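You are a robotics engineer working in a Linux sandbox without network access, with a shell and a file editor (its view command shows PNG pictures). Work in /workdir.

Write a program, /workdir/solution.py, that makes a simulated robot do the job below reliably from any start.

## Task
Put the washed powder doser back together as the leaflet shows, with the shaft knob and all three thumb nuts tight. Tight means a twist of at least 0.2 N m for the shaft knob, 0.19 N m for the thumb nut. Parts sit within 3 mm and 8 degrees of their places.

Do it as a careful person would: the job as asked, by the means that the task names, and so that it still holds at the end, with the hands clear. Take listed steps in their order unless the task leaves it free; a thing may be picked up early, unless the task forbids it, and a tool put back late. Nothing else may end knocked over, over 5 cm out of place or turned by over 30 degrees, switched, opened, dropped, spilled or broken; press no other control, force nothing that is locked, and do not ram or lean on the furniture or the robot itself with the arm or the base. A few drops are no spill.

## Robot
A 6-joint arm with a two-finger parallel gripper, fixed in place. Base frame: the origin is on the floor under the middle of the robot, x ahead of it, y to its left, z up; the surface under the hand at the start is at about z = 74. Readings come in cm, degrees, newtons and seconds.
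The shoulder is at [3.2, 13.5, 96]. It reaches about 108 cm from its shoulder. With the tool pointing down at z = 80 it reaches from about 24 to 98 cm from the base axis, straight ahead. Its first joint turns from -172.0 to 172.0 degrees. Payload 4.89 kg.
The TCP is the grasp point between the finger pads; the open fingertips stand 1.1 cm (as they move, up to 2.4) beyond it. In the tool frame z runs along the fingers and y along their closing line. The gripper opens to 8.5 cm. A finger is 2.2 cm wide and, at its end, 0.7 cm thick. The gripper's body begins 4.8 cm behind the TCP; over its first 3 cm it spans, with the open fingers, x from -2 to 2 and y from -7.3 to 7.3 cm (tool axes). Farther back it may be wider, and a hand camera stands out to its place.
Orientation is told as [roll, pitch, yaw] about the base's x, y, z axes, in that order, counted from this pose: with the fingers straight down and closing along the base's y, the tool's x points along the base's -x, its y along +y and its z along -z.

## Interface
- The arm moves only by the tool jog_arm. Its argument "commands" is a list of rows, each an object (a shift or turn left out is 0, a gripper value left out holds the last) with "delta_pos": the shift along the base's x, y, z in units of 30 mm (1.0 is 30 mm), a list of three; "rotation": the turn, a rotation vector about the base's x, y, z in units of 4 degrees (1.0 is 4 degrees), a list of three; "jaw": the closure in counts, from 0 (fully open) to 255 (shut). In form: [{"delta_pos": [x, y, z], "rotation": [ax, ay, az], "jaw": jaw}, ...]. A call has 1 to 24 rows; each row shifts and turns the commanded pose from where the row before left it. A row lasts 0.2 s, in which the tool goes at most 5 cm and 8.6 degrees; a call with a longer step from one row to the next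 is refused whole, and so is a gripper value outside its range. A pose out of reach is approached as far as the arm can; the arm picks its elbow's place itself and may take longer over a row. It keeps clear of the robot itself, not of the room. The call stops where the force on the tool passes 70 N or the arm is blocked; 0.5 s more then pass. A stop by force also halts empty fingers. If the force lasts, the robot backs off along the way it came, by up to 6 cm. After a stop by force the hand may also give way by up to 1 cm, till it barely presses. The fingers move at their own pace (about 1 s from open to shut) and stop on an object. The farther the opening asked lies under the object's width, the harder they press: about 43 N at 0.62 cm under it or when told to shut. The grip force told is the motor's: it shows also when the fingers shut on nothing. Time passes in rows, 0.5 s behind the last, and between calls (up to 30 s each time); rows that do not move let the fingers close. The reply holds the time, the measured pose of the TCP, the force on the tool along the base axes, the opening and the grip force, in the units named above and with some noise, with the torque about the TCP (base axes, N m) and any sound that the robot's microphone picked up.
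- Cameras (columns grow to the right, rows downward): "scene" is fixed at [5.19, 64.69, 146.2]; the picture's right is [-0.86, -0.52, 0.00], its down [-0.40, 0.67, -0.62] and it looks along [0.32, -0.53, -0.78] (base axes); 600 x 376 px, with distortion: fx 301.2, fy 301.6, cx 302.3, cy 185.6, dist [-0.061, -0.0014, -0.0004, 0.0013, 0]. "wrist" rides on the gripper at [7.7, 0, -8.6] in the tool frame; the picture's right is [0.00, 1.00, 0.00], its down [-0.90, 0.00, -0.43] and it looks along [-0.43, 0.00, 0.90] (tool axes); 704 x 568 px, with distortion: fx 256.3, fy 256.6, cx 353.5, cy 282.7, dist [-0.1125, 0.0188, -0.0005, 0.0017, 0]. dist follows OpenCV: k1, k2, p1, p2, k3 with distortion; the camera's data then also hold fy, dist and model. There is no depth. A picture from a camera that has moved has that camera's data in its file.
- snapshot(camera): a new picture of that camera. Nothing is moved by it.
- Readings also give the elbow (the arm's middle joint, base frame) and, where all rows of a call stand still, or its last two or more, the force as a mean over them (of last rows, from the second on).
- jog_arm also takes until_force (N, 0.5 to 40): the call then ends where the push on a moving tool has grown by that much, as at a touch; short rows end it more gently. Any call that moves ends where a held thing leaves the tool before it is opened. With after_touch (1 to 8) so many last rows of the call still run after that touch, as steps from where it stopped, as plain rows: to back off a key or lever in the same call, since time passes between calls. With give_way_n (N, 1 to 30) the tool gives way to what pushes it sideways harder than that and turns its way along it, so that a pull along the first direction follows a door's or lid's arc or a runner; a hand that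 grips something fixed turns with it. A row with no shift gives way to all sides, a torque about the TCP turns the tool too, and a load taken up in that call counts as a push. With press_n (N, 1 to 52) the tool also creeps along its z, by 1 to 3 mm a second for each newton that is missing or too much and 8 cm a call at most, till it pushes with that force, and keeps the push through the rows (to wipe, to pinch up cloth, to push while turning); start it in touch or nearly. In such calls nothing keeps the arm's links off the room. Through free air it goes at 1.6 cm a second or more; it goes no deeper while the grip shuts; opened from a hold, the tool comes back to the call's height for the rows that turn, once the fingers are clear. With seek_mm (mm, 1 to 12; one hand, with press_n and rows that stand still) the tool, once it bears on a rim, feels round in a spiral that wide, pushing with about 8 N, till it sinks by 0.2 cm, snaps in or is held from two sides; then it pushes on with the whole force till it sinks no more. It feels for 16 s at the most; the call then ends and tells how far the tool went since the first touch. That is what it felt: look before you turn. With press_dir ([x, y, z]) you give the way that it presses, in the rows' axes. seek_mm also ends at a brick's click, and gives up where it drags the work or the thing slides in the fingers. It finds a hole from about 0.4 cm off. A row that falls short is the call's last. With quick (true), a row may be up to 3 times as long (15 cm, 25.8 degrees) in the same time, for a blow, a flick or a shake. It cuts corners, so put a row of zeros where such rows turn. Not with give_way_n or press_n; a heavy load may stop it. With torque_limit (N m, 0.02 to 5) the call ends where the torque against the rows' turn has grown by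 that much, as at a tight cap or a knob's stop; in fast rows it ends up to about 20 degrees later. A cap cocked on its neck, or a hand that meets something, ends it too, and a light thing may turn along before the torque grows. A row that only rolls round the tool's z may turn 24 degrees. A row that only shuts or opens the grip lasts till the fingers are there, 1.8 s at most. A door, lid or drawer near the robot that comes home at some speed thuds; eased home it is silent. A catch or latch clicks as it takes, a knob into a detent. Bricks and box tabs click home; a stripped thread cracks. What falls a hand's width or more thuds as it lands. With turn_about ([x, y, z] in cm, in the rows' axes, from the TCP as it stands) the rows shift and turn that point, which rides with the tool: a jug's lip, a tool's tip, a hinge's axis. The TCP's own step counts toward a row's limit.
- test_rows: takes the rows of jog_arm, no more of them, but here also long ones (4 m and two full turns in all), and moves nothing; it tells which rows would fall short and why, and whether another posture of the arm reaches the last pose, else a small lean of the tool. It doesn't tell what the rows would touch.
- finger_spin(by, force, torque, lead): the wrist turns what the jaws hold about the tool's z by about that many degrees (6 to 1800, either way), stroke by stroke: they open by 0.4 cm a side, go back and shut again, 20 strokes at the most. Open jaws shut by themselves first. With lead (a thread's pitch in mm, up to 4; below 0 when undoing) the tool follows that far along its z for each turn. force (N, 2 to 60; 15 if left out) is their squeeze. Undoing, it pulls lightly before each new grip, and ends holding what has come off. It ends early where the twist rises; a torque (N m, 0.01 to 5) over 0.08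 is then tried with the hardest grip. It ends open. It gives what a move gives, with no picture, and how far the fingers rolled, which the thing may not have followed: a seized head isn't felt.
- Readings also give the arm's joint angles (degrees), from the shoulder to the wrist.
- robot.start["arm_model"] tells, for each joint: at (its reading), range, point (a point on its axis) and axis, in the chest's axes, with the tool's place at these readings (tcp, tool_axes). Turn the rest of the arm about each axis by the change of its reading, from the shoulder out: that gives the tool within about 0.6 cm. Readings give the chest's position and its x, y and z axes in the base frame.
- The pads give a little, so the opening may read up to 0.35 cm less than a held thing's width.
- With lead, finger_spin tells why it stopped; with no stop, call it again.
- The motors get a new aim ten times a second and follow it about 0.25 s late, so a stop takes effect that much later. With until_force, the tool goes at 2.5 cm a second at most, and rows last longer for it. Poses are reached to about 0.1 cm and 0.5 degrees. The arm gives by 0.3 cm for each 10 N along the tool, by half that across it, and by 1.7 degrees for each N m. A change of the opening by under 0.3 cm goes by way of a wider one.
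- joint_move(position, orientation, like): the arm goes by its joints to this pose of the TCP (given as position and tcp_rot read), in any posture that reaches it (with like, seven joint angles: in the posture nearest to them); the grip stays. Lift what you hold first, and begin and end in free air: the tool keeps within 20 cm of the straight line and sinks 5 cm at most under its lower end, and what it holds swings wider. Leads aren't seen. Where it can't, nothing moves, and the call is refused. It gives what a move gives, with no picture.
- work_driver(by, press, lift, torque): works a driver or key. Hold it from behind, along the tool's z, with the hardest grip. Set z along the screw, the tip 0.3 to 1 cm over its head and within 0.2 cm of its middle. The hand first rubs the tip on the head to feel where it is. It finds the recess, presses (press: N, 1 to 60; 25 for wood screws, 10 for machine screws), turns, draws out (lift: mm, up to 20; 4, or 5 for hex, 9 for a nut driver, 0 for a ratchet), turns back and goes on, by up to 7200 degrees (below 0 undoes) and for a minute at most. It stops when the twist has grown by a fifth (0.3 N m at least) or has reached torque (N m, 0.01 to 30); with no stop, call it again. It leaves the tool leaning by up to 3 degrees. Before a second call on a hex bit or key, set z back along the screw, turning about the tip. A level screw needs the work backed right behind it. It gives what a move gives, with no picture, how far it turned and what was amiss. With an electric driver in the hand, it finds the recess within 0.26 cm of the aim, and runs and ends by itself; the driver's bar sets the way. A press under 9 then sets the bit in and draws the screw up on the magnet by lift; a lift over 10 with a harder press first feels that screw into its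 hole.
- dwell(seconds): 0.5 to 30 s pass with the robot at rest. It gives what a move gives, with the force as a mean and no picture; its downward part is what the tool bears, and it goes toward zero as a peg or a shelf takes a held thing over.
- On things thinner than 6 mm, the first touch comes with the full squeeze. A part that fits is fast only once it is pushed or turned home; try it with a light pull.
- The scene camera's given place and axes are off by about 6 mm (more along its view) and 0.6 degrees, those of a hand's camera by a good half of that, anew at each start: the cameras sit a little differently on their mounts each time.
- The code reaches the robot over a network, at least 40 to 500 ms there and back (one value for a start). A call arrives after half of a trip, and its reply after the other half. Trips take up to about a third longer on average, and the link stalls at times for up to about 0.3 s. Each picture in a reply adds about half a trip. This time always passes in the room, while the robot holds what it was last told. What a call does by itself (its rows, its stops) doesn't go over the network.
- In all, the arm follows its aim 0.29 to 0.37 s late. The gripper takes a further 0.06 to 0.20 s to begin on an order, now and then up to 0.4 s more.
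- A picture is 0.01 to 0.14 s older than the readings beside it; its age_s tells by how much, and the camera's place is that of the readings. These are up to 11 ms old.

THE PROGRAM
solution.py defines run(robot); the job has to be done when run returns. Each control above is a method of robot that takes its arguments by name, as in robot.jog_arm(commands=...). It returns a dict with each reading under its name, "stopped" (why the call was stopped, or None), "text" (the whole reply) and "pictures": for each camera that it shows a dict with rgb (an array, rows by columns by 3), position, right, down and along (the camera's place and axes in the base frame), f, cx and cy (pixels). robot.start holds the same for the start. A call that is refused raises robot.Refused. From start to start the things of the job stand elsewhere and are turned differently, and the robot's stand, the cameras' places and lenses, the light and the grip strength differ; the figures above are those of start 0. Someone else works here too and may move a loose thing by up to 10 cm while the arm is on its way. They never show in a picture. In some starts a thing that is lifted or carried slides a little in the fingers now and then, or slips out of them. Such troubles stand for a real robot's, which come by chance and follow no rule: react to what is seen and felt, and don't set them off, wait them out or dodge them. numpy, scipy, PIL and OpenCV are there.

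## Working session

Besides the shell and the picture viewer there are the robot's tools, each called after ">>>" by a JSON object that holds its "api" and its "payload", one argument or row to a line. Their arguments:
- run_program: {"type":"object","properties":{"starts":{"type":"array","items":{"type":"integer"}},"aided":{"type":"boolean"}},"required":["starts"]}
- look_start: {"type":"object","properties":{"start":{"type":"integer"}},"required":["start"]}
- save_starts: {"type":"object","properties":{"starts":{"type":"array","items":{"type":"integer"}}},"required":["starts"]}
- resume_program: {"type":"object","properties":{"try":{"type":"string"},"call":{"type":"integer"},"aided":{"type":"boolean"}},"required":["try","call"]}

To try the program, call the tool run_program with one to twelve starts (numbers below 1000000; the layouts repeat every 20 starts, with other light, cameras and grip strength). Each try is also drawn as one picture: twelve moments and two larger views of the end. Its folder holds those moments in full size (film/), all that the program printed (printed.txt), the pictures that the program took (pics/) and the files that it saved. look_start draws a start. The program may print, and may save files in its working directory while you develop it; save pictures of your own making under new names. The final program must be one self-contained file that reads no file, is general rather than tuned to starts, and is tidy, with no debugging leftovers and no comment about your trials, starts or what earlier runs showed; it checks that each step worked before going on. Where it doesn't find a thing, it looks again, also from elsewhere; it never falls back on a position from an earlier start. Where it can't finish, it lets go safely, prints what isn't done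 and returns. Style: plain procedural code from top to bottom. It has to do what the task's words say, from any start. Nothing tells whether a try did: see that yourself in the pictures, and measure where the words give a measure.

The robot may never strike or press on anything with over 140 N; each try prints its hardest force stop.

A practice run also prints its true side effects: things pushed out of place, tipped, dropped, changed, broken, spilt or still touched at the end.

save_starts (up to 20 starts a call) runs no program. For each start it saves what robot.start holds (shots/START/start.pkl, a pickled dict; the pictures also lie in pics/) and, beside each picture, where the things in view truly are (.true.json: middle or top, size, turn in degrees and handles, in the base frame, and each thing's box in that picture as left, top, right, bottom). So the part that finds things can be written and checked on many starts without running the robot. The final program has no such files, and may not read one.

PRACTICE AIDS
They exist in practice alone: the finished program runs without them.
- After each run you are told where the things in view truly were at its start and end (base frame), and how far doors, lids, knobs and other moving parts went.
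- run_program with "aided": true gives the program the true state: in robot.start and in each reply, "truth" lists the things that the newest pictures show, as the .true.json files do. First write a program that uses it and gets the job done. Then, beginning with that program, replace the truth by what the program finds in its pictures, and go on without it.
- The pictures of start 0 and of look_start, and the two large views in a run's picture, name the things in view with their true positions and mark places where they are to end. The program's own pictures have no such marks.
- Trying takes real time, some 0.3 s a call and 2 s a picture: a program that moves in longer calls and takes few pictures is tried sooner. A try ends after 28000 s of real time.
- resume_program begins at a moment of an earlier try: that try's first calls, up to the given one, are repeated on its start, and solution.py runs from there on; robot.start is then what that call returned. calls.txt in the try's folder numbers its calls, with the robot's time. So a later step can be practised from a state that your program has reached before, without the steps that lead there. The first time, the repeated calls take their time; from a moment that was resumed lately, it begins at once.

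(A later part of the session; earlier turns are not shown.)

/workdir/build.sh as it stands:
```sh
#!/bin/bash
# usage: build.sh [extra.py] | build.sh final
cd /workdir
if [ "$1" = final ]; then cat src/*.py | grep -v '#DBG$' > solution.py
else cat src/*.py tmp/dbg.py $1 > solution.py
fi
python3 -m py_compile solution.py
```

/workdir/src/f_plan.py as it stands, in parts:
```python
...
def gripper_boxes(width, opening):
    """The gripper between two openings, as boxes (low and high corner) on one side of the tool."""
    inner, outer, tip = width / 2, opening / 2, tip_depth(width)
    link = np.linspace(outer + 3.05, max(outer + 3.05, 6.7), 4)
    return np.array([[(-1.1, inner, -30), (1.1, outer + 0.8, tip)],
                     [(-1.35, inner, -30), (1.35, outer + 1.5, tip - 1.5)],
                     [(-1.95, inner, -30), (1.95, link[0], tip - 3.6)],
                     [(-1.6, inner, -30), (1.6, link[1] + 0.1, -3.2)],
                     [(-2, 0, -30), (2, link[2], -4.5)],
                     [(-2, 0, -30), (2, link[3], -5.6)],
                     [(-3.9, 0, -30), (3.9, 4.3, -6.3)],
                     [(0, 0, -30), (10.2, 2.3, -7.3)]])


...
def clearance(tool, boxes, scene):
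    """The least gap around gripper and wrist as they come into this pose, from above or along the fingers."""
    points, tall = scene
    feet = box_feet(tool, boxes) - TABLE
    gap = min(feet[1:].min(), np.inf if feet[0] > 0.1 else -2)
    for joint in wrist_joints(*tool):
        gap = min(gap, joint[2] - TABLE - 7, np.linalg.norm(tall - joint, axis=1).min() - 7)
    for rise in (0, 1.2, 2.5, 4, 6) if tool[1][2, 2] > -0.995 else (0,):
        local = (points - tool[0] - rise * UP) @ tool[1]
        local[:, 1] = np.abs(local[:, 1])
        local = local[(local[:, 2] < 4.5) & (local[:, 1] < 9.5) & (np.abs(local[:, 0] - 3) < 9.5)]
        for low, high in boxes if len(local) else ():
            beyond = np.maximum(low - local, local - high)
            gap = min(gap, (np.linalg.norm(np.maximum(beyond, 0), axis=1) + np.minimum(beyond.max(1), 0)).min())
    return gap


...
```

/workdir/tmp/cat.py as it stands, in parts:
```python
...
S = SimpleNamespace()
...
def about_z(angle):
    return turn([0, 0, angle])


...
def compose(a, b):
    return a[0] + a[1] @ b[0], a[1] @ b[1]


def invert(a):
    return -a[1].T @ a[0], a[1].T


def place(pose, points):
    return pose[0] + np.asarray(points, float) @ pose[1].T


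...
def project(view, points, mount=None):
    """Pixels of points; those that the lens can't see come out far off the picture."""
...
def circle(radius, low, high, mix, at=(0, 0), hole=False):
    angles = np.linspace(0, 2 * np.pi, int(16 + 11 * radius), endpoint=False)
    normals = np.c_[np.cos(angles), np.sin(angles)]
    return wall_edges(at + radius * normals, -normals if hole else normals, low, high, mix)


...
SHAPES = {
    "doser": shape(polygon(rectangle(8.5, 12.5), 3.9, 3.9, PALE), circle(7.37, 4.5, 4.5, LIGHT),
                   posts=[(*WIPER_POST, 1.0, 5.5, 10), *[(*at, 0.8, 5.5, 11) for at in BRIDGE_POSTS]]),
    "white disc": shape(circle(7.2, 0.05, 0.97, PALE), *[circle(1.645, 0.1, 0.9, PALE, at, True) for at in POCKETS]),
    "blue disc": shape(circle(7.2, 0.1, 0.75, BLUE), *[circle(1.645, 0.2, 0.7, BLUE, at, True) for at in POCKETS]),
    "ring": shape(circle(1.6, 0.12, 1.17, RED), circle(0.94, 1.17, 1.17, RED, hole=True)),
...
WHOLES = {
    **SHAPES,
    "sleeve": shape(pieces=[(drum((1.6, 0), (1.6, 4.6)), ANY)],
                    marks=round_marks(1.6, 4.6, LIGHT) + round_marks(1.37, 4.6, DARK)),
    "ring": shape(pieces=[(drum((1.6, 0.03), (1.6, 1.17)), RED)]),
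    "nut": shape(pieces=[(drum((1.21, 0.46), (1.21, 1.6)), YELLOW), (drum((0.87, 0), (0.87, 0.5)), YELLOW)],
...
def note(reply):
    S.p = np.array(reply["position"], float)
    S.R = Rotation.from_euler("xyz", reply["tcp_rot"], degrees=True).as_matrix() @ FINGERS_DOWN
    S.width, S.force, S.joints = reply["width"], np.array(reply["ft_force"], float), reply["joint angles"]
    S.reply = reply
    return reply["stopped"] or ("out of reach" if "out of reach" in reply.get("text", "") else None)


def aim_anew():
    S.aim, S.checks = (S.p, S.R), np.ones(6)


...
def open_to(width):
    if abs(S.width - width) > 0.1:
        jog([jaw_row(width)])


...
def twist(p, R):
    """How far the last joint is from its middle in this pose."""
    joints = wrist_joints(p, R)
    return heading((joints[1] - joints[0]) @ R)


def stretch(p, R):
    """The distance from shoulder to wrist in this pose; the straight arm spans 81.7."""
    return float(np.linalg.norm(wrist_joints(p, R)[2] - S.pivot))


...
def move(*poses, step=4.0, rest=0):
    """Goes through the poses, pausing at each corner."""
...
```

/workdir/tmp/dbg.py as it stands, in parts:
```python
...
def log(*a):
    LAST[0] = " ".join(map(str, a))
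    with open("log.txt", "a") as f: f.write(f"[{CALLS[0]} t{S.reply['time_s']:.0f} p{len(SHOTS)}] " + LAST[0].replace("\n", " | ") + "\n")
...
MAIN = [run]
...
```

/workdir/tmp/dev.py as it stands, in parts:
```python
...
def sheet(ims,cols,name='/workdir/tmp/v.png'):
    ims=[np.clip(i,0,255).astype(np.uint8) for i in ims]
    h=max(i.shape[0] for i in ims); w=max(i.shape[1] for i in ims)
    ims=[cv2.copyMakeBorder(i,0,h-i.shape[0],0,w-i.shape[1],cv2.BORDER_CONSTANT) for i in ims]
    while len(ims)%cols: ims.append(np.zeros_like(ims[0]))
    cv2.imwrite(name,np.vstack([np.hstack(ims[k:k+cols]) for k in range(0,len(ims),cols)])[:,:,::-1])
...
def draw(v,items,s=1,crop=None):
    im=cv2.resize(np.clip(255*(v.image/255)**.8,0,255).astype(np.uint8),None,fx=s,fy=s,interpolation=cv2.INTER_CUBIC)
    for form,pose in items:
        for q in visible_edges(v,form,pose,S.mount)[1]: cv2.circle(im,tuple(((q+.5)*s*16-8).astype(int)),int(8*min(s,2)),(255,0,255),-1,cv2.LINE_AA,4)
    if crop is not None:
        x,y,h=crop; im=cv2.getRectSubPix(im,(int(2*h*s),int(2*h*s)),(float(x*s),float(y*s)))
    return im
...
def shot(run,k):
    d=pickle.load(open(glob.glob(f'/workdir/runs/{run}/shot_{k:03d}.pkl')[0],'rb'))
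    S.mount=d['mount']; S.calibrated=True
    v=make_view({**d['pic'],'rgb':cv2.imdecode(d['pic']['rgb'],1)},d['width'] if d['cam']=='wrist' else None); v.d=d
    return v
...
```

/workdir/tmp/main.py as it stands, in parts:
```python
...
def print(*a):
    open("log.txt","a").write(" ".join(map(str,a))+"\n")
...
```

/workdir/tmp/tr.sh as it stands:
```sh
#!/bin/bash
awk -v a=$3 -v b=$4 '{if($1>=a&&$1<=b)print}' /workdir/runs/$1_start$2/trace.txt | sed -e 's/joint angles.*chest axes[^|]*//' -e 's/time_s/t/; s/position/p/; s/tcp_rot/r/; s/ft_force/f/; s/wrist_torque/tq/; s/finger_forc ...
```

View /workdir/runs/018_start34/film.png

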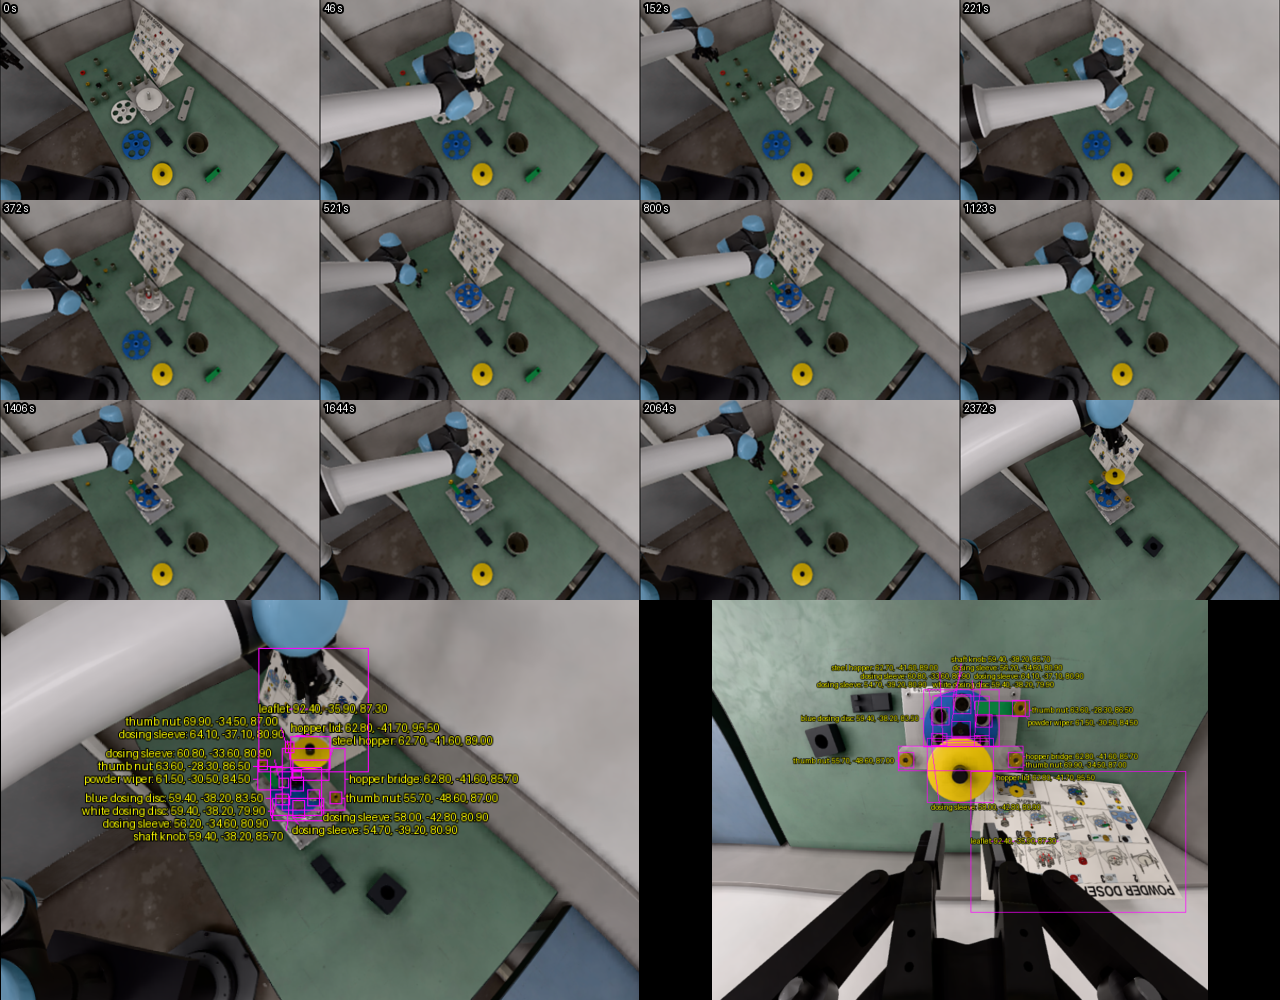

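```bash
cd /workdir && cat > tmp/x_body.py <<'EOF'
def main(robot):
    S.robot, S.mount, S.calibrated, S.focus, S.tours = robot, np.zeros(6), False, None, 0
    S.loose, S.fitted, S.held, S.leaflet, S.holders = [], [], None, np.empty((0, 3)), np.empty((0, 3))
    S.pivot = np.add(robot.start["arm_model"]["point"][0], robot.start["chest position"])
    note(robot.start); aim_anew()
    pic = robot.start["pictures"]["scene"]
    o, r, d, a = (np.array(pic[k], float) for k in ("position", "right", "down", "along"))
    R0 = Rotation.from_matrix(np.c_[r, -a, d]).as_matrix()
    p = o + 27 * a + 10 * d
    open_to(3.3)
    for roll in (0, 45, 90, 135, 180, -45, -90, -135):
        R = R0 @ about_z(roll)
        log(roll, twist(p, R), stretch(p, R))
        if abs(twist(p, R)) > 170: continue
        try:
            move((p, R), rest=3)
        except Hitch as h:
            log(h)
        robot.snapshot(camera="scene")
MAIN[0] = main
EOF
./build.sh tmp/x_body.py
```

```text
(no output)
```

>>> {"api": "run_program", "payload": {
  "starts": [0],
  "aided": true
}}

```text
start 0: the program ran to its end; ended at 35 s after 18 calls; force stops 0; side effects: none; picture: runs/019_start0/film.png
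truly, at the start (base frame, cm): white dosing disc middle [39.6, 47.3, 75.3], turned -94.0 degrees; blue dosing disc middle [36.7, 1.8, 75.1], turned 87.0 degrees; dosing sleeve middle [27.4, 56.7, 76.3], turned 74.0 degrees; dosing sleeve middle [42.5, 60.5, 76.3], turned 53.0 degrees; dosing sleeve middle [61.1, 54.0, 76.3], turned -167.0 degrees; dosing sleeve middle [53.8, 53.5, 76.3], turned -54.0 degrees; dosing sleeve middle [56.3, 41.1, 76.3], turned 133.0 degrees; dosing sleeve middle [60.7, 59.9, 76.3], turned -114.0 degrees; spacer ring middle [50.6, 73.3, 74.6], turned 169.0 degrees; powder wiper middle [51.7, 7.1, 75.6], turned 11.0 degrees; hopper bridge middle [39.6, 26.0, 74.5], turned -98.0 degrees; steel hopper middle [64.3, 10.4, 79.6], turned -153.0 degrees; lump screen middle [43.9, -18.2, 75.5], turned -1.0 degrees; hopper lid middle [30.4, -14.2, 75.5], turned 2.0 degrees; shaft knob middle [33.6, 72.8, 75.1], turned 75.0 degrees; thumb nut middle [48.3, 59.3, 74.8], turned 4.0 degrees
truly, at the end (base frame, cm): white dosing disc middle [39.6, 47.3, 75.3], turned -94.0 degrees; dosing sleeve middle [27.4, 56.7, 76.3], turned 74.0 degrees; dosing sleeve middle [42.5, 60.5, 76.3], turned 53.0 degrees; dosing sleeve middle [61.1, 54.0, 76.3], turned -167.0 degrees; dosing sleeve middle [53.8, 53.5, 76.3], turned -54.0 degrees; dosing sleeve middle [56.3, 41.1, 76.3], turned 133.0 degrees; dosing sleeve middle [60.7, 59.9, 76.3], turned -114.0 degrees; spacer ring middle [50.6, 73.3, 74.6], turned 169.0 degrees; hopper bridge middle [39.6, 26.0, 74.5], turned -98.0 degrees; steel hopper middle [64.3, 10.4, 79.6], turned -153.0 degrees; hopper lid middle [30.4, -14.2, 75.5], turned 2.0 degrees; shaft knob middle [33.6, 72.8, 75.1], turned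 75.0 degrees; thumb nut middle [48.3, 59.3, 74.8], turned 4.0 degrees; thumb nut middle [28.1, 63.7, 74.8], turned -123.0 degrees
```

```bash
cd /workdir && cat runs/019_start0/log.txt; cat > tmp/t60.py <<'EOF'
exec(open('/workdir/tmp/dev.py').read())
ims=[]
for k in range(1,9):
    try: v=shot('019_start0',k)
    except IndexError: break
    tool=(v.d['p'],v.d['R']); s=3
    im=cv2.resize(np.clip(255*(v.image/255)**.55,0,255).astype(np.uint8),None,fx=s,fy=s,interpolation=cv2.INTER_CUBIC)
    px=lambda q:tuple(((project(v,place(tool,np.array([q],float)))[0]+.5)*s).astype(int))
    for z in range(-20,3,2):
        for x in range(-10,11,2):
            for ax,col in ((0,(255,0,255)),):
                rl=abs(tool[1][:,0]@v.axes[:,0])>.5
                cv2.circle(im,px((x,0,z) if rl else (0,x,z)),3 if x==0 or z==0 else 2,(255,255,0) if x==0 or z%10==0 else (255,0,255),-1)
    c=px((0,0,-9)); im=cv2.getRectSubPix(im,(760,760),(float(c[0]),float(c[1])))
    ims.append(im)
pickle.dump(ims,open('/workdir/tmp/ims.pkl','wb'))
sheet([ims[i] for i in map(int,sys.argv[1:])],2)
EOF
python3 tmp/t60.py 0 2 4 1
```

```text
[1 t2 p0] 0 -33.626604757088195 46.27885423443331
[3 t6 p1] 45 -78.62660475708819 46.27885423443331
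[5 t9 p2] 90 -123.62660475708817 46.27885423443331
[7 t11 p3] 135 -168.6266047570882 46.27885423443331
[9 t14 p4] 180 146.37339524291184 46.27885423443331
[12 t24 p5] -45 11.373395242911819 46.27885423443331
[14 t29 p6] -90 56.373395242911805 46.27885423443331
[16 t32 p7] -135 101.3733952429118 46.27885423443331
```

View /workdir/tmp/v.png

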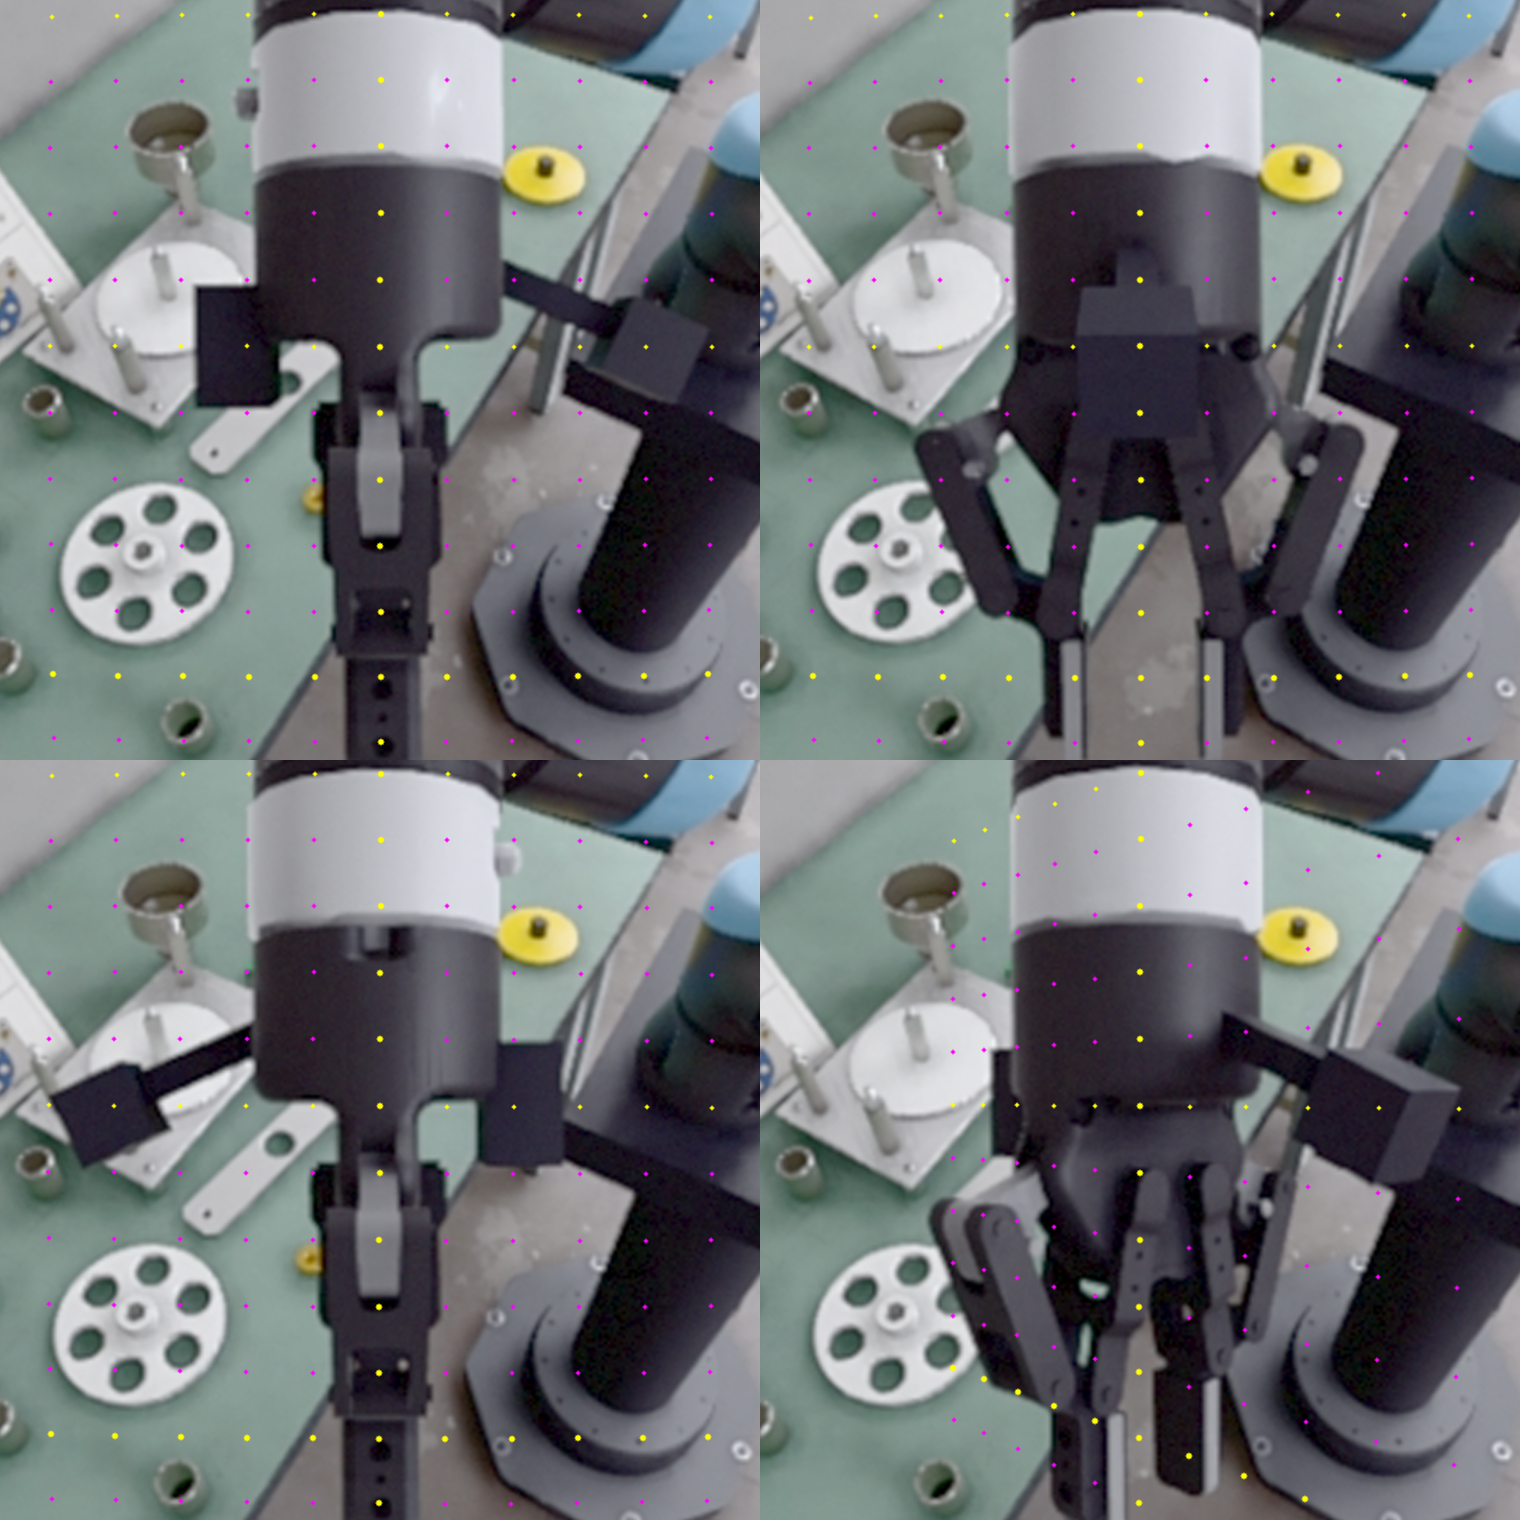

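```bash
cd /workdir && python3 tmp/t60.py 6 7
```

```text
(no output)
```

View /workdir/tmp/v.png

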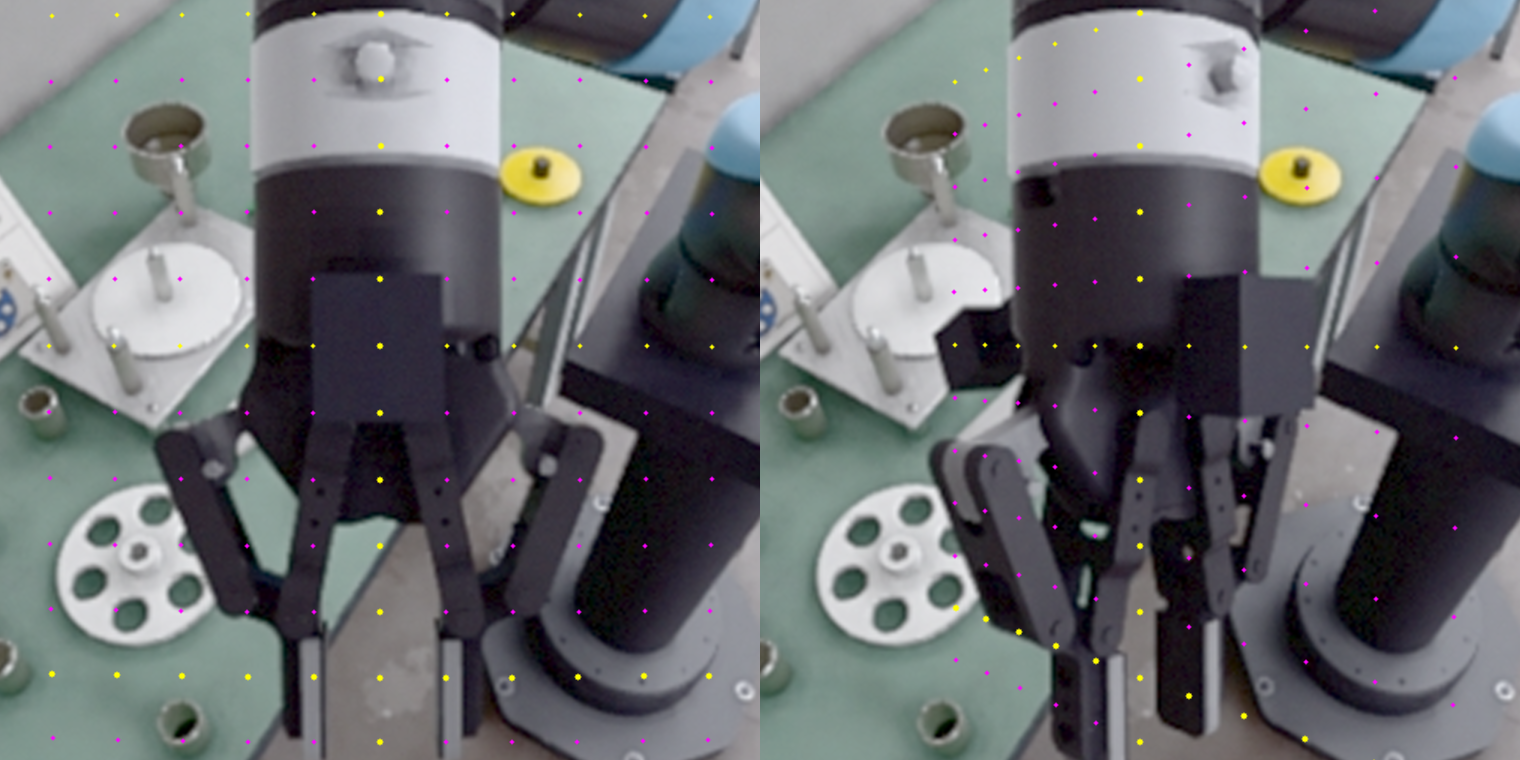

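```bash
cd /workdir && python3 - <<'EOF'
import re
p='src/f_plan.py'; s=open(p).read()
s=s.replace("""                     [(-3.9, 0, -30), (3.9, 4.3, -6.3)],
                     [(0, 0, -30), (10.2, 2.3, -7.3)]])""","""                     [(-5.6, 0, -30), (10.2, 1.8, -7.9)],
                     [(-3.9, 0, -30), (3.9, 3.9, -9.9)]])""")
s=s.replace("(np.abs(local[:, 0] - 3) < 9.5)]","(np.abs(local[:, 0] - 2.3) < 10.2)]")
open(p,'w').write(s)
EOF
grep -n "hopper" runs/018_start35/log.txt | head -3; awk '/plan hopper/{f=1} f' runs/018_start35/log.txt | grep -v -E "steady" | head -60 | cut -c1-170; echo; grep -E "missed|HITCH|lid|base" runs/018_start31/log.txt | cut -c1-170; cat tmp/t11.py
```

```text
460:[514 t1103 p90] plan hopper 1.24
461:[514 t1103 p90] take hopper [ 48.7 -50.7  74. ] tilt 0 grip [-3.79 -2.19 11.22] 0.45 lean 0
463:[517 t1114 p91] remeasure hopper [-0.    0.01 -0.02] [0. 0. 0.] 0.97
[514 t1103 p90] plan hopper 1.24
[514 t1103 p90] take hopper [ 48.7 -50.7  74. ] tilt 0 grip [-3.79 -2.19 11.22] 0.45 lean 0
[517 t1114 p91] remeasure hopper [-0.    0.01 -0.02] [0. 0. 0.] 0.97
[519 t1116 p92] remeasure hopper [0.   0.   0.03] [0. 0. 0.] 0.77
[521 t1120 p92] down [-0.02 -0.09 -0.01] [-0.5 -0.5 -1.3]
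[523 t1123 p92] shut 0.41 23.8 [-0.02 -0.1  -0.02] [ 0.9  0.2 -0.3]
[524 t1123 p93] remeasure hopper [-0.07 -0.08  0.09] [0. 0. 0.] 0.82
[524 t1123 p93] grip [ 0.03  0.03 -0.09] [ 0.2 -0.2  0.8]
[524 t1123 p93] way out [-0.7  0.3  0. ]
[529 t1133 p94] in hand [-0.03  0.03 -0.04 -0.21 -0.26 -0.01] 0.7 w 0.41
[529 t1133 p94] put hopper 0 0.5 [ 56.16 -41.12  94.5 ]
[531 t1136 p94] lowered True [0.11 0.19 2.88] [ 0.   0.3 -0.3] [-0.02, 0.0, 0.0]
[532 t1139 p94] pushed True [ 0.14 -0.02  2.8 ] [-0.6 -1.5  0.6] [0.0, -0.07, -0.03]
[533 t1156 p94] seek [-0.04 -0.13  2.6 ] [ 4.3 -3.3  6.9]
[534 t1158 p94] pushed True [-0.09 -0.15  2.61] [ 2.5 -1.1  0.9] [-0.05, -0.27, -0.14]
[535 t1158 p95] in hand [ 0.06  0.08 -0.25 -0.6   0.74  0.18] 0.69 w 0.42
[535 t1158 p95] home [-0.09 -0.05  2.86]
[538 t1162 p96] in hand [-0.04 -0.02  0.09  0.28 -0.51  0.41] 0.7 w 0.42
[538 t1162 p96] put hopper 1 0.5 [ 56.17 -41.13  94.36]
[540 t1165 p96] lowered True [-0.25  0.03  2.9 ] [ 0.1  0.  -0.8] [-0.05, -0.03, -0.02]
[541 t1167 p96] pushed True [-0.19 -0.08  2.85] [ 0.7 -1.5  1.5] [-0.04, -0.07, -0.04]
[542 t1185 p96] seek [-0.22 -0.08  2.59] [4.9 1.8 4.9]
[543 t1187 p96] pushed True [-0.29 -0.11  2.67] [-0.4 -1.   2.7] [0.14, -0.18, -0.01]
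[544 t1187 p97] in hand [ 0.37  0.06 -0.21 -0.3   2.75  0.22] 0.64 w 0.39
[544 t1187 p97] home [-0.54  0.18  2.87]
[547 t1190 p98] in hand [ 0.01 -0.07  0.04  0.35 -0.22 -0.79] 0.68 w 0.39
[547 t1190 p98] put hopper 2 0.5 [ 56.07 -41.04  94.19]
[549 t1194 p98] lowered True [-0.42 -0.01  2.87] [ 0.4 -0.2 -1.9] [-0.06, 0.0, -0.01]
[550 t1196 p98] pushed True [-0.36 -0.1   2.82] [ 0.8 -0.9  0.8] [-0.03, -0.03, -0.02]
[551 t1213 p98] seek [-0.34 -0.05  2.66] [6.7 1.7 3.9]
[552 t1215 p98] pushed True [-0.25  0.04  2.71] [1.6 1.2 1.6] [0.22, -0.21, 0.02]
[553 t1215 p99] in hand [ 0.19  0.12 -0.17 -0.63  1.58  0.56] 0.7 w 0.38
[553 t1215 p99] home [-0.33  0.26  2.88]
[554 t1217 p99] HITCH hopper it doesn't go onto its seat [ 55.8 -41.5  98.7] 0.36
[557 t1229 p99] laid hopper [ 27. -42.  74.] tilt 0 [-0.06 -0.18  0.14] 0.36
[565 t1246 p102] recognise hopper [ 27.  -42.   79.6] -> [ 26.8 -42.1  79.7] tilt 0 0.87
[572 t1270 p105] missed {}
[572 t1270 p105] plan hopper 1.23
[572 t1270 p105] take hopper [ 26.8 -42.1  74. ] tilt 0 grip [-2.19  3.79 11.22] 0.45 lean 0
[574 t1279 p106] remeasure hopper [-0.04  0.06  0.01] [0. 0. 0.] 0.98
[576 t1281 p107] remeasure hopper [-0.    0.    0.03] [0. 0. 0.] 0.87
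[578 t1285 p107] down [ 0.01 -0.12 -0.18] [-0.3 -0.3 -0.4]
[580 t1288 p107] shut 0.41 23.6 [ 0.01 -0.13 -0.17] [ 0.5 -0.3  0.1]
[581 t1288 p108] remeasure hopper [-0.05 -0.27 -0.  ] [0. 0. 0.] 0.9
[581 t1288 p108] grip [ 0.12  0.1  -0.16] [-0.1  0.1  0.1]
[584 t1296 p109] in hand [ 0.07 -0.06 -0.1  -0.07  0.13 -0.35] 0.71 w 0.41
[584 t1296 p109] put hopper 0 0.5 [ 56.06 -41.02  94.36]
[586 t1302 p109] lowered True [ 0.07 -0.03  0.15] [ 0.1 -0.9 -1.6] [-0.18, 0.08, -0.07]
[589 t1306 p110] seated [ 0.02 -0.02  0.05] [ 0.  0. -0.] 0.8
[589 t1306 p110] CHECKPOINT 16
[589 t1306 p110] plan screen 1.25
[589 t1306 p110] take screen [ 20.9 -73.9  74. ] tilt 0 grip [-0.   -0.    3.73] 1.36 lean 0
[592 t1315 p111] remeasure screen [-0.01  0.02  0.  ] [ 0.  0. -0.] 1.0
[594 t1317 p112] remeasure screen [-0.  0.  0.] [ 0.  0. -0.] 0.88
[596 t1321 p112] down [ 0.01 -0.01  0.07] [-0.2  0.5 -0.1]
[598 t1323 p112] shut 1.42 26.5 [ 0.02 -0.01  0.07] [-0.6  0.3  0.3]
[599 t1323 p113] remeasure screen [-0.03 -0.01  0.  ] [ 0.  0. -0.] 0.71
[599 t1323 p113] grip [0.05 0.01 0.07] [-0.1 -0.2 -0.2]
[603 t1336 p114] in hand [ 0.04  0.01 -0.07  0.   -0.22 -0.02] 0.8 w 1.42
[603 t1336 p114] put screen 0 0.5 [ 59.27 -38.06  94.43]

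[29 t60 p14] base [ 52.29 -31.11  74.  ] -45.03 [ 0.024  0.279  0.364 -0.001  0.061 -0.094] 0.84
[29 t60 p14] missed {'lid': 1}
[519 t1220 p98] HITCH lid it wasn't found [ 55.7 -34.4 101.4] 1.86
[532 t1249 p104] recognise lid [ 55.7 -34.5  96. ] -> [ 58.  -31.7  96.9] tilt 22 0.01
[532 t1249 p104] recognise lid [ 58.  -31.7  96.9] -> [ 58.  -31.7  97. ] tilt 22 0.01
[539 t1275 p107] missed {'lid': 1}
[557 t1317 p116] recognise lid [ 10.5 -54.1  75.6] -> [  9.7 -54.4  75.6] tilt 1 1.0
[564 t1349 p119] recognise lid [  9.7 -54.4  75.6] -> [  9.7 -54.4  75.5] tilt 0 1.0
[564 t1349 p119] missed {}
[564 t1349 p119] plan lid 1.23
[564 t1349 p119] take lid [  9.7 -54.5  74. ] tilt 0 grip [-0.   -0.    3.76] 2.1 lean 0
[567 t1363 p120] remeasure lid [0.   0.02 0.  ] [ 0.  0. -0.] 0.99
[569 t1366 p121] remeasure lid [ 0. -0.  0.] [ 0.  0. -0.] 1.0
[574 t1373 p122] remeasure lid [-0.1  -0.05  0.  ] [ 0.  0. -0.] 1.0
[578 t1386 p123] put lid 0 0.5 [ 55.69 -34.51  97.75]
exec(open('/workdir/tmp/dev.py').read())
for i in map(int,sys.argv[1:]):
    vars(S).update(pickle.load(open(f'tmp/S{i}.pkl','rb'))); S.held=None; upgrade()
    s=f'start {i}'
    for kind in ORDER:
        t0=time.time(); seat=seat_of(kind)
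        if kind in ('white disc','blue disc'):
            def take(p,g): global s,cur; cur=p; s+=f' | EARLY {p.kind} before {kind} lean {tilt_of(compose(p.pose,g.pose)[1]@FINGERS_DOWN):.0f} w{g.width:.1f} c{g.cost:.2f} [{LL}]'
            def lay_down(pose): cur.pose=pose
            def log(*a): global LL; LL=a[2:]
            while make_room(): pass
            s+=f' ({time.time()-t0:.0f}s)'
        for rep in range(4):
            parts=[p for p in S.loose if p.kind==kind]; best=(-np.inf,None,None)
            for p in parts:
                if standing(p.pose) and best[0]<1: best=best_of([best,(*plan_grip(p,seat),p)])
            r,g,p=best
            if r<0:
                d=best_of((*plan_detour(p,seat),p) for p in parts)
                s+=f' | {kind} r{r:.2f} DETOUR {d[0]:.2f}'
                if d[0]>r+1:
                    _,g,pose,p=d
                    s+=f' lean {tilt_of(compose(p.pose,g.pose)[1]@FINGERS_DOWN):.0f}->{tilt_of(compose(pose,g.pose)[1]@FINGERS_DOWN):.0f} to {place(invert(S.base),pose[0]).round(0)} tilt {tilt_of(pose[1]):.0f} c{g.cost:.2f} {time.time()-t0:.1f}s'
                    p.pose=normalised(kind,pose); continue
            break
        if g is None: s+=f' {kind}:NONE'; p=parts[0]
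        else:
            lean=tilt_of(g.pose[1]@FINGERS_DOWN); w=way_out(p)
            if r<0.8 or lean>1 or w.any() or tilt_of(seat[1])>0.1: s+=f' | {kind}: r{r:.2f} lean{lean:.0f} out{np.linalg.norm(w):.1f} seat{tilt_of(seat[1]):.1f} {time.time()-t0:.1f}s'
        p.pose=seat
        S.loose=without(S.loose,p); S.fitted.append(p)
    print(s,flush=True)
```

```bash
cd /workdir && cat > tmp/t61.py <<'EOF'
exec(open('/workdir/tmp/dev.py').read())
ims=[]; run=sys.argv[1]
for k in map(int,sys.argv[2:]):
    v=shot(run,k); d=v.d
    pose=compose(v.tool,invert(d['grip']))
    items=[(WHOLES['hopper'],pose),(SHAPES['hopper'],pose)]+[(SHAPES[kk],p) for kk,p in d['fitted'] if kk=='bridge']
    c=project(v,place(pose,np.array([[0,0,6.]])))[0]
    ims.append(draw(v,items,2,(c[0],c[1],190)))
sheet(ims,2)
EOF
python3 tmp/t61.py 018_start35 94 95 97 109; tmp/tr.sh 018 35 524 534
```

```text
524 snapshot 0 {'camera': 'wrist'} taken
525 jog_arm 1 {'until_force': 15} t: 1124.1 | p: [44.85, -52.9, 85.46] | r: [0.1, 0.3, -59.2] | f: [0.2, -1.0, -2.2] | tq: [-0.03, 0.04, 0.02] | width: 0.41 | ff: 24.8 | 
526 jog_arm 2 {'until_force': 12} t: 1125.4 | p: [44.17, -52.63, 85.42] | r: [0.1, 0.3, -59.2] | f: [-0.1, -0.2, -2.1] | tq: [-0.05, 0.08, -0.01] | width: 0.41 | ff: 24.3 | 
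527 jog_arm 7 {'until_force': 15} t: 1127.6 | p: [44.27, -52.61, 89.08] | r: [0.1, 0.3, -59.2] | f: [-0.3, -0.7, -2.5] | tq: [-0.01, 0.1, -0.02] | width: 0.41 | ff: 24.3 | 
528 jog_arm 19 {} t: 1132.8 | p: [56.26, -40.99, 98.98] | r: [0.5, 0.3, -43.4] | f: [0.3, -0.7, -2.1] |  tq: [-0.08, 0.07, 0.02] | width: 0.41 | ff: 23.5 | 
529 snapshot 0 {'camera': 'wrist'} taken
530 jog_arm 3 {} t: 1134.6 | p: [56.25, -41.0, 98.08] | r: [0.5, 0.3, -43.4] | f: [0.1, -0.4, -2.6] |  tq: [-0.05, 0.06, 0.01] | width: 0.41 | ff: 24.6 | 
531 jog_arm 15 {'until_force': 8} t: 1136.5 | p: [56.22, -41.04, 97.34] | r: [0.6, 0.3, -43.5] | f: [0.0, 0.3, -0.3] | tq: [-0.02, 0.0, 0.0] | width: 0.41 | ff: 23.9 | | stopped in row 6: the force on the tool changed by as much as was asked; the commanded pos
532 jog_arm 24 {'until_force': 16} t: 1138.9 | p: [56.26, -41.31, 97.24] | r: [0.8, 0.5, -43.4] | f: [-0.6, -1.5, 0.6] | tq: [0.0, -0.07, -0.03] | width: 0.41 | ff: 24.1 | | stopped in row 9: the force on the tool changed by as much as was asked; the commanded
533 jog_arm 3 {'press_n': 12, 'seek_mm': 4, 'press_dir': [0, 0, -1]} t: 1156.2 | p: [56.13, -41.49, 97.03] | r: [0.9, -0.4, -40.1] | f: [4.3, -3.3, 6.9] |  tq: [0.08, -0.58, -0.18] | width: 0.44 | ff: 23.8 | 
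534 jog_arm 23 {'until_force': 8} t: 1158.0 | p: [56.08, -41.54, 97.04] | r: [1.0, -0.2, -40.3] | f: [2.5, -1.1, 0.9] | tq: [-0.05, -0.27, -0.14] | width: 0.42 | ff: 24.5 | | stopped in row 6: the force on the tool changed by as much as was asked; the commande
```

View /workdir/tmp/v.png

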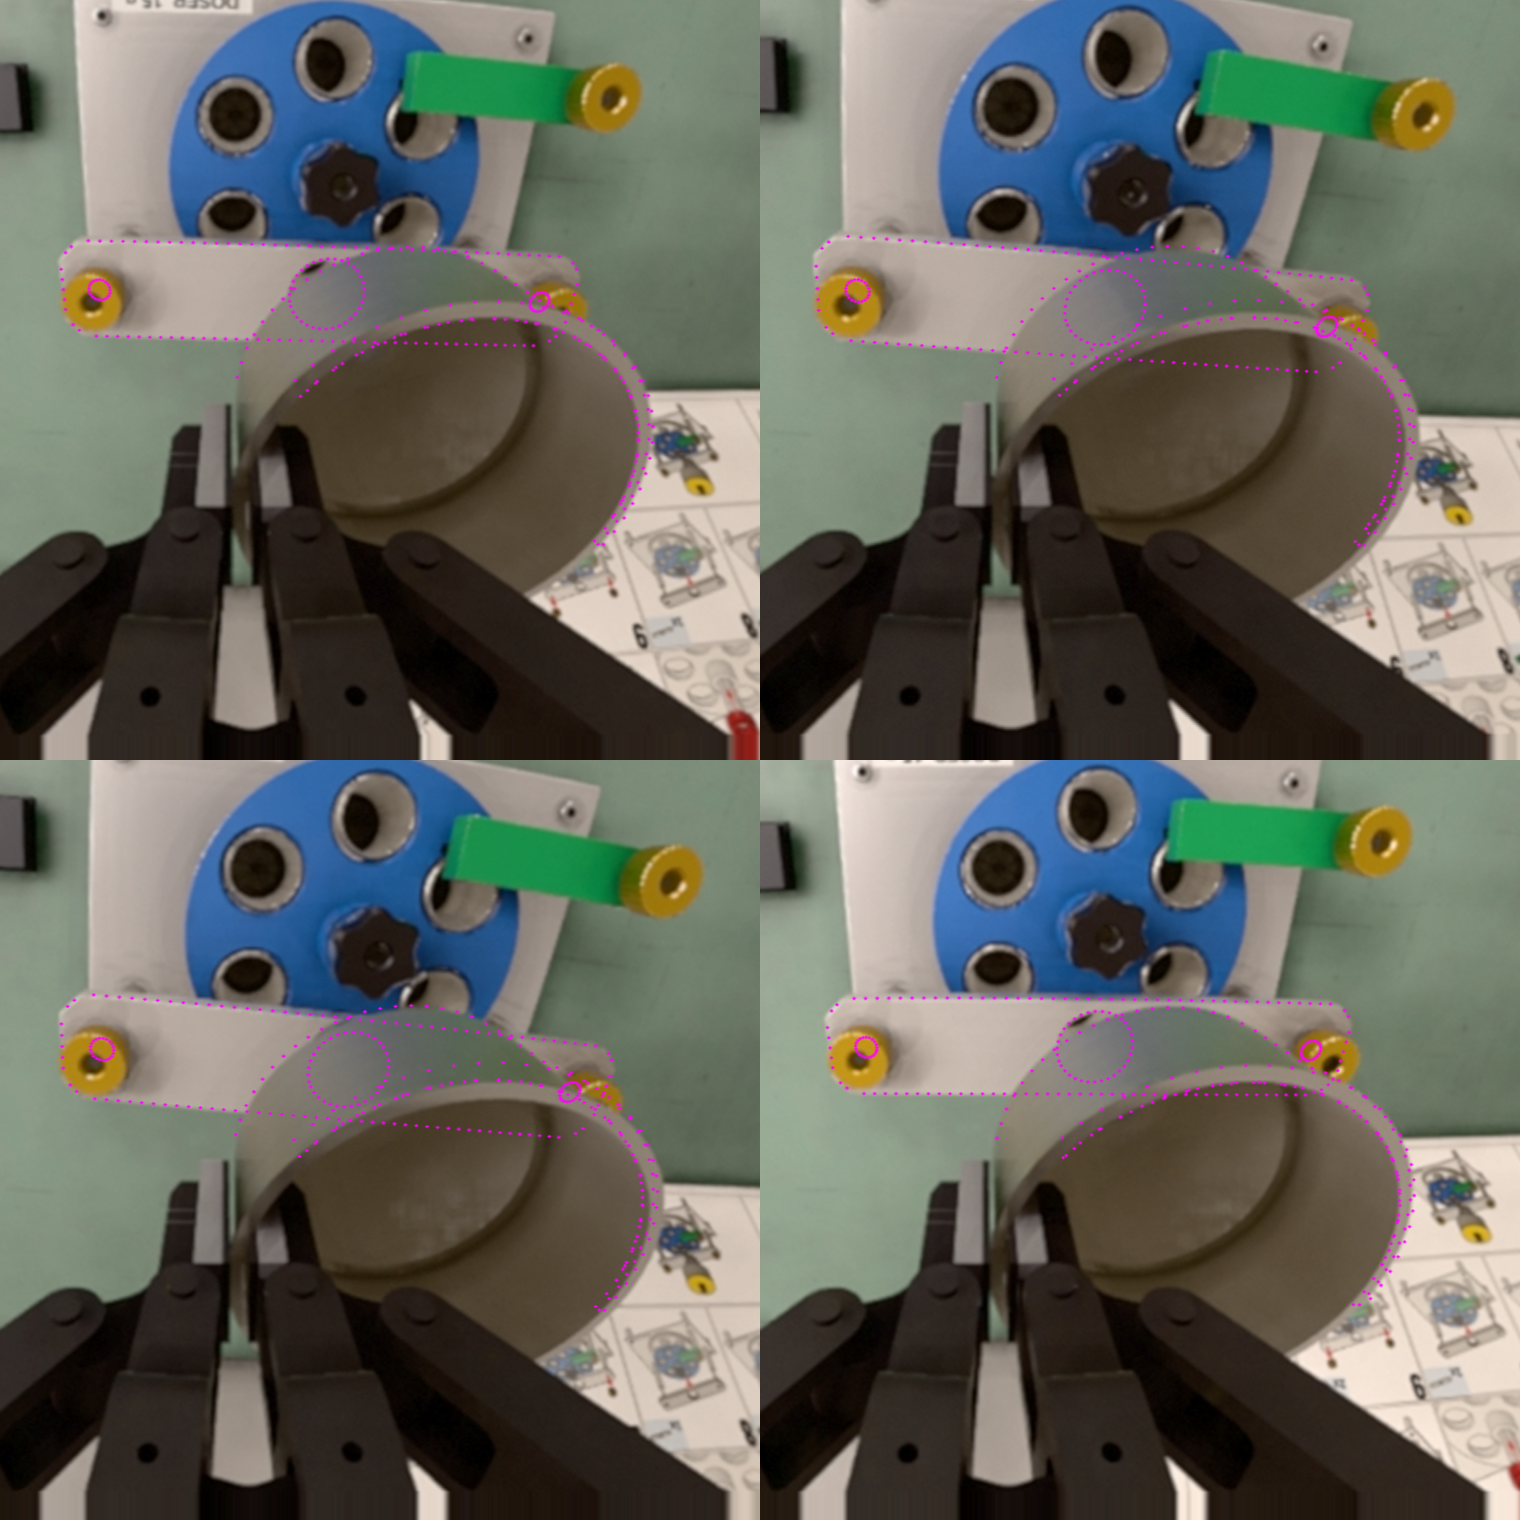

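```bash
cd /workdir && cat > tmp/t62.py <<'EOF'
import re,glob,numpy as np,collections
np.set_printoptions(suppress=True,precision=2,linewidth=200)
rows=collections.defaultdict(list); pairs=[]
for f in sorted(glob.glob('runs/01[678]_*/log.txt')):
    L=open(f).read().split('\n')
    for i,l in enumerate(L):
        m=re.search(r'\] put (.*?) (\d) ',l)
        if m and m.group(2)=='0':
            st=[x for x in L[i-3:i+3] if 'steady' in x]
            e=[np.array(re.search(r'steady \[(.*?)\]',x).group(1).split(),float) for x in st]
            lo=[x for x in L[i:i+4] if 'lowered' in x]
            if lo and len(e)>=2:
                ex=np.array(re.search(r'lowered \w+ \[(.*?)\]',lo[0]).group(1).split(),float)
                rows[m.group(1)].append(ex); pairs.append(np.r_[e[-2],e[-1],ex])
for k,v in rows.items():
    v=np.array(v); bad=v[:,2]>0.4
    print(k,len(v),'snag',bad.sum(),'lat ok',np.hypot(*v[~bad,:2].T).mean().round(2),np.hypot(*v[~bad,:2].T).max().round(2),'bad',v[bad].tolist())
P=np.array(pairs); print(P.std(0))
for k in range(6): print(k,np.corrcoef(P[:,k],P[:,6+k])[0,1].round(2), np.corrcoef(P[:,6+k],P[:,12+k])[0,1].round(2) if k<2 else '')
EOF
python3 tmp/t62.py
```

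```text
white disc 18 snag 1 lat ok 0.04 0.07 bad [[-0.02, -0.06, 0.46]]
ring 18 snag 0 lat ok 0.05 0.12 bad []
sleeve 108 snag 6 lat ok 0.07 0.16 bad [[0.04, -0.12, 0.82], [-0.01, 0.06, 0.78], [0.07, -0.01, 0.76], [-0.01, -0.02, 0.76], [0.07, 0.01, 0.78], [-0.07, -0.03, 0.76]]
blue disc 19 snag 2 lat ok 0.04 0.08 bad [[0.03, 0.07, 0.57], [0.07, 0.04, 0.45]]
wiper 16 snag 2 lat ok 0.07 0.13 bad [[0.08, 0.07, 0.73], [0.06, 0.05, 0.72]]
bridge 16 snag 7 lat ok 0.05 0.11 bad [[0.09, -0.05, 1.78], [0.07, 0.06, 1.82], [-0.01, 0.08, 1.83], [-0.07, -0.08, 1.98], [0.08, -0.01, 1.71], [-0.24, 0.0, 1.91], [0.01, -0.02, 1.98]]
hopper 16 snag 2 lat ok 0.06 0.12 bad [[-0.01, -0.04, 2.89], [0.11, 0.19, 2.88]]
screen 14 snag 0 lat ok 0.09 0.19 bad []
lid 13 snag 0 lat ok 0.08 0.12 bad []
[0.09 0.1  0.09 0.14 0.14 0.45 0.09 0.08 0.08 0.15 0.14 0.44 0.06 0.05 0.43]
0 0.78 0.56
1 0.79 0.4
2 0.75 
3 0.62 
4 0.61 
5 0.95 
```

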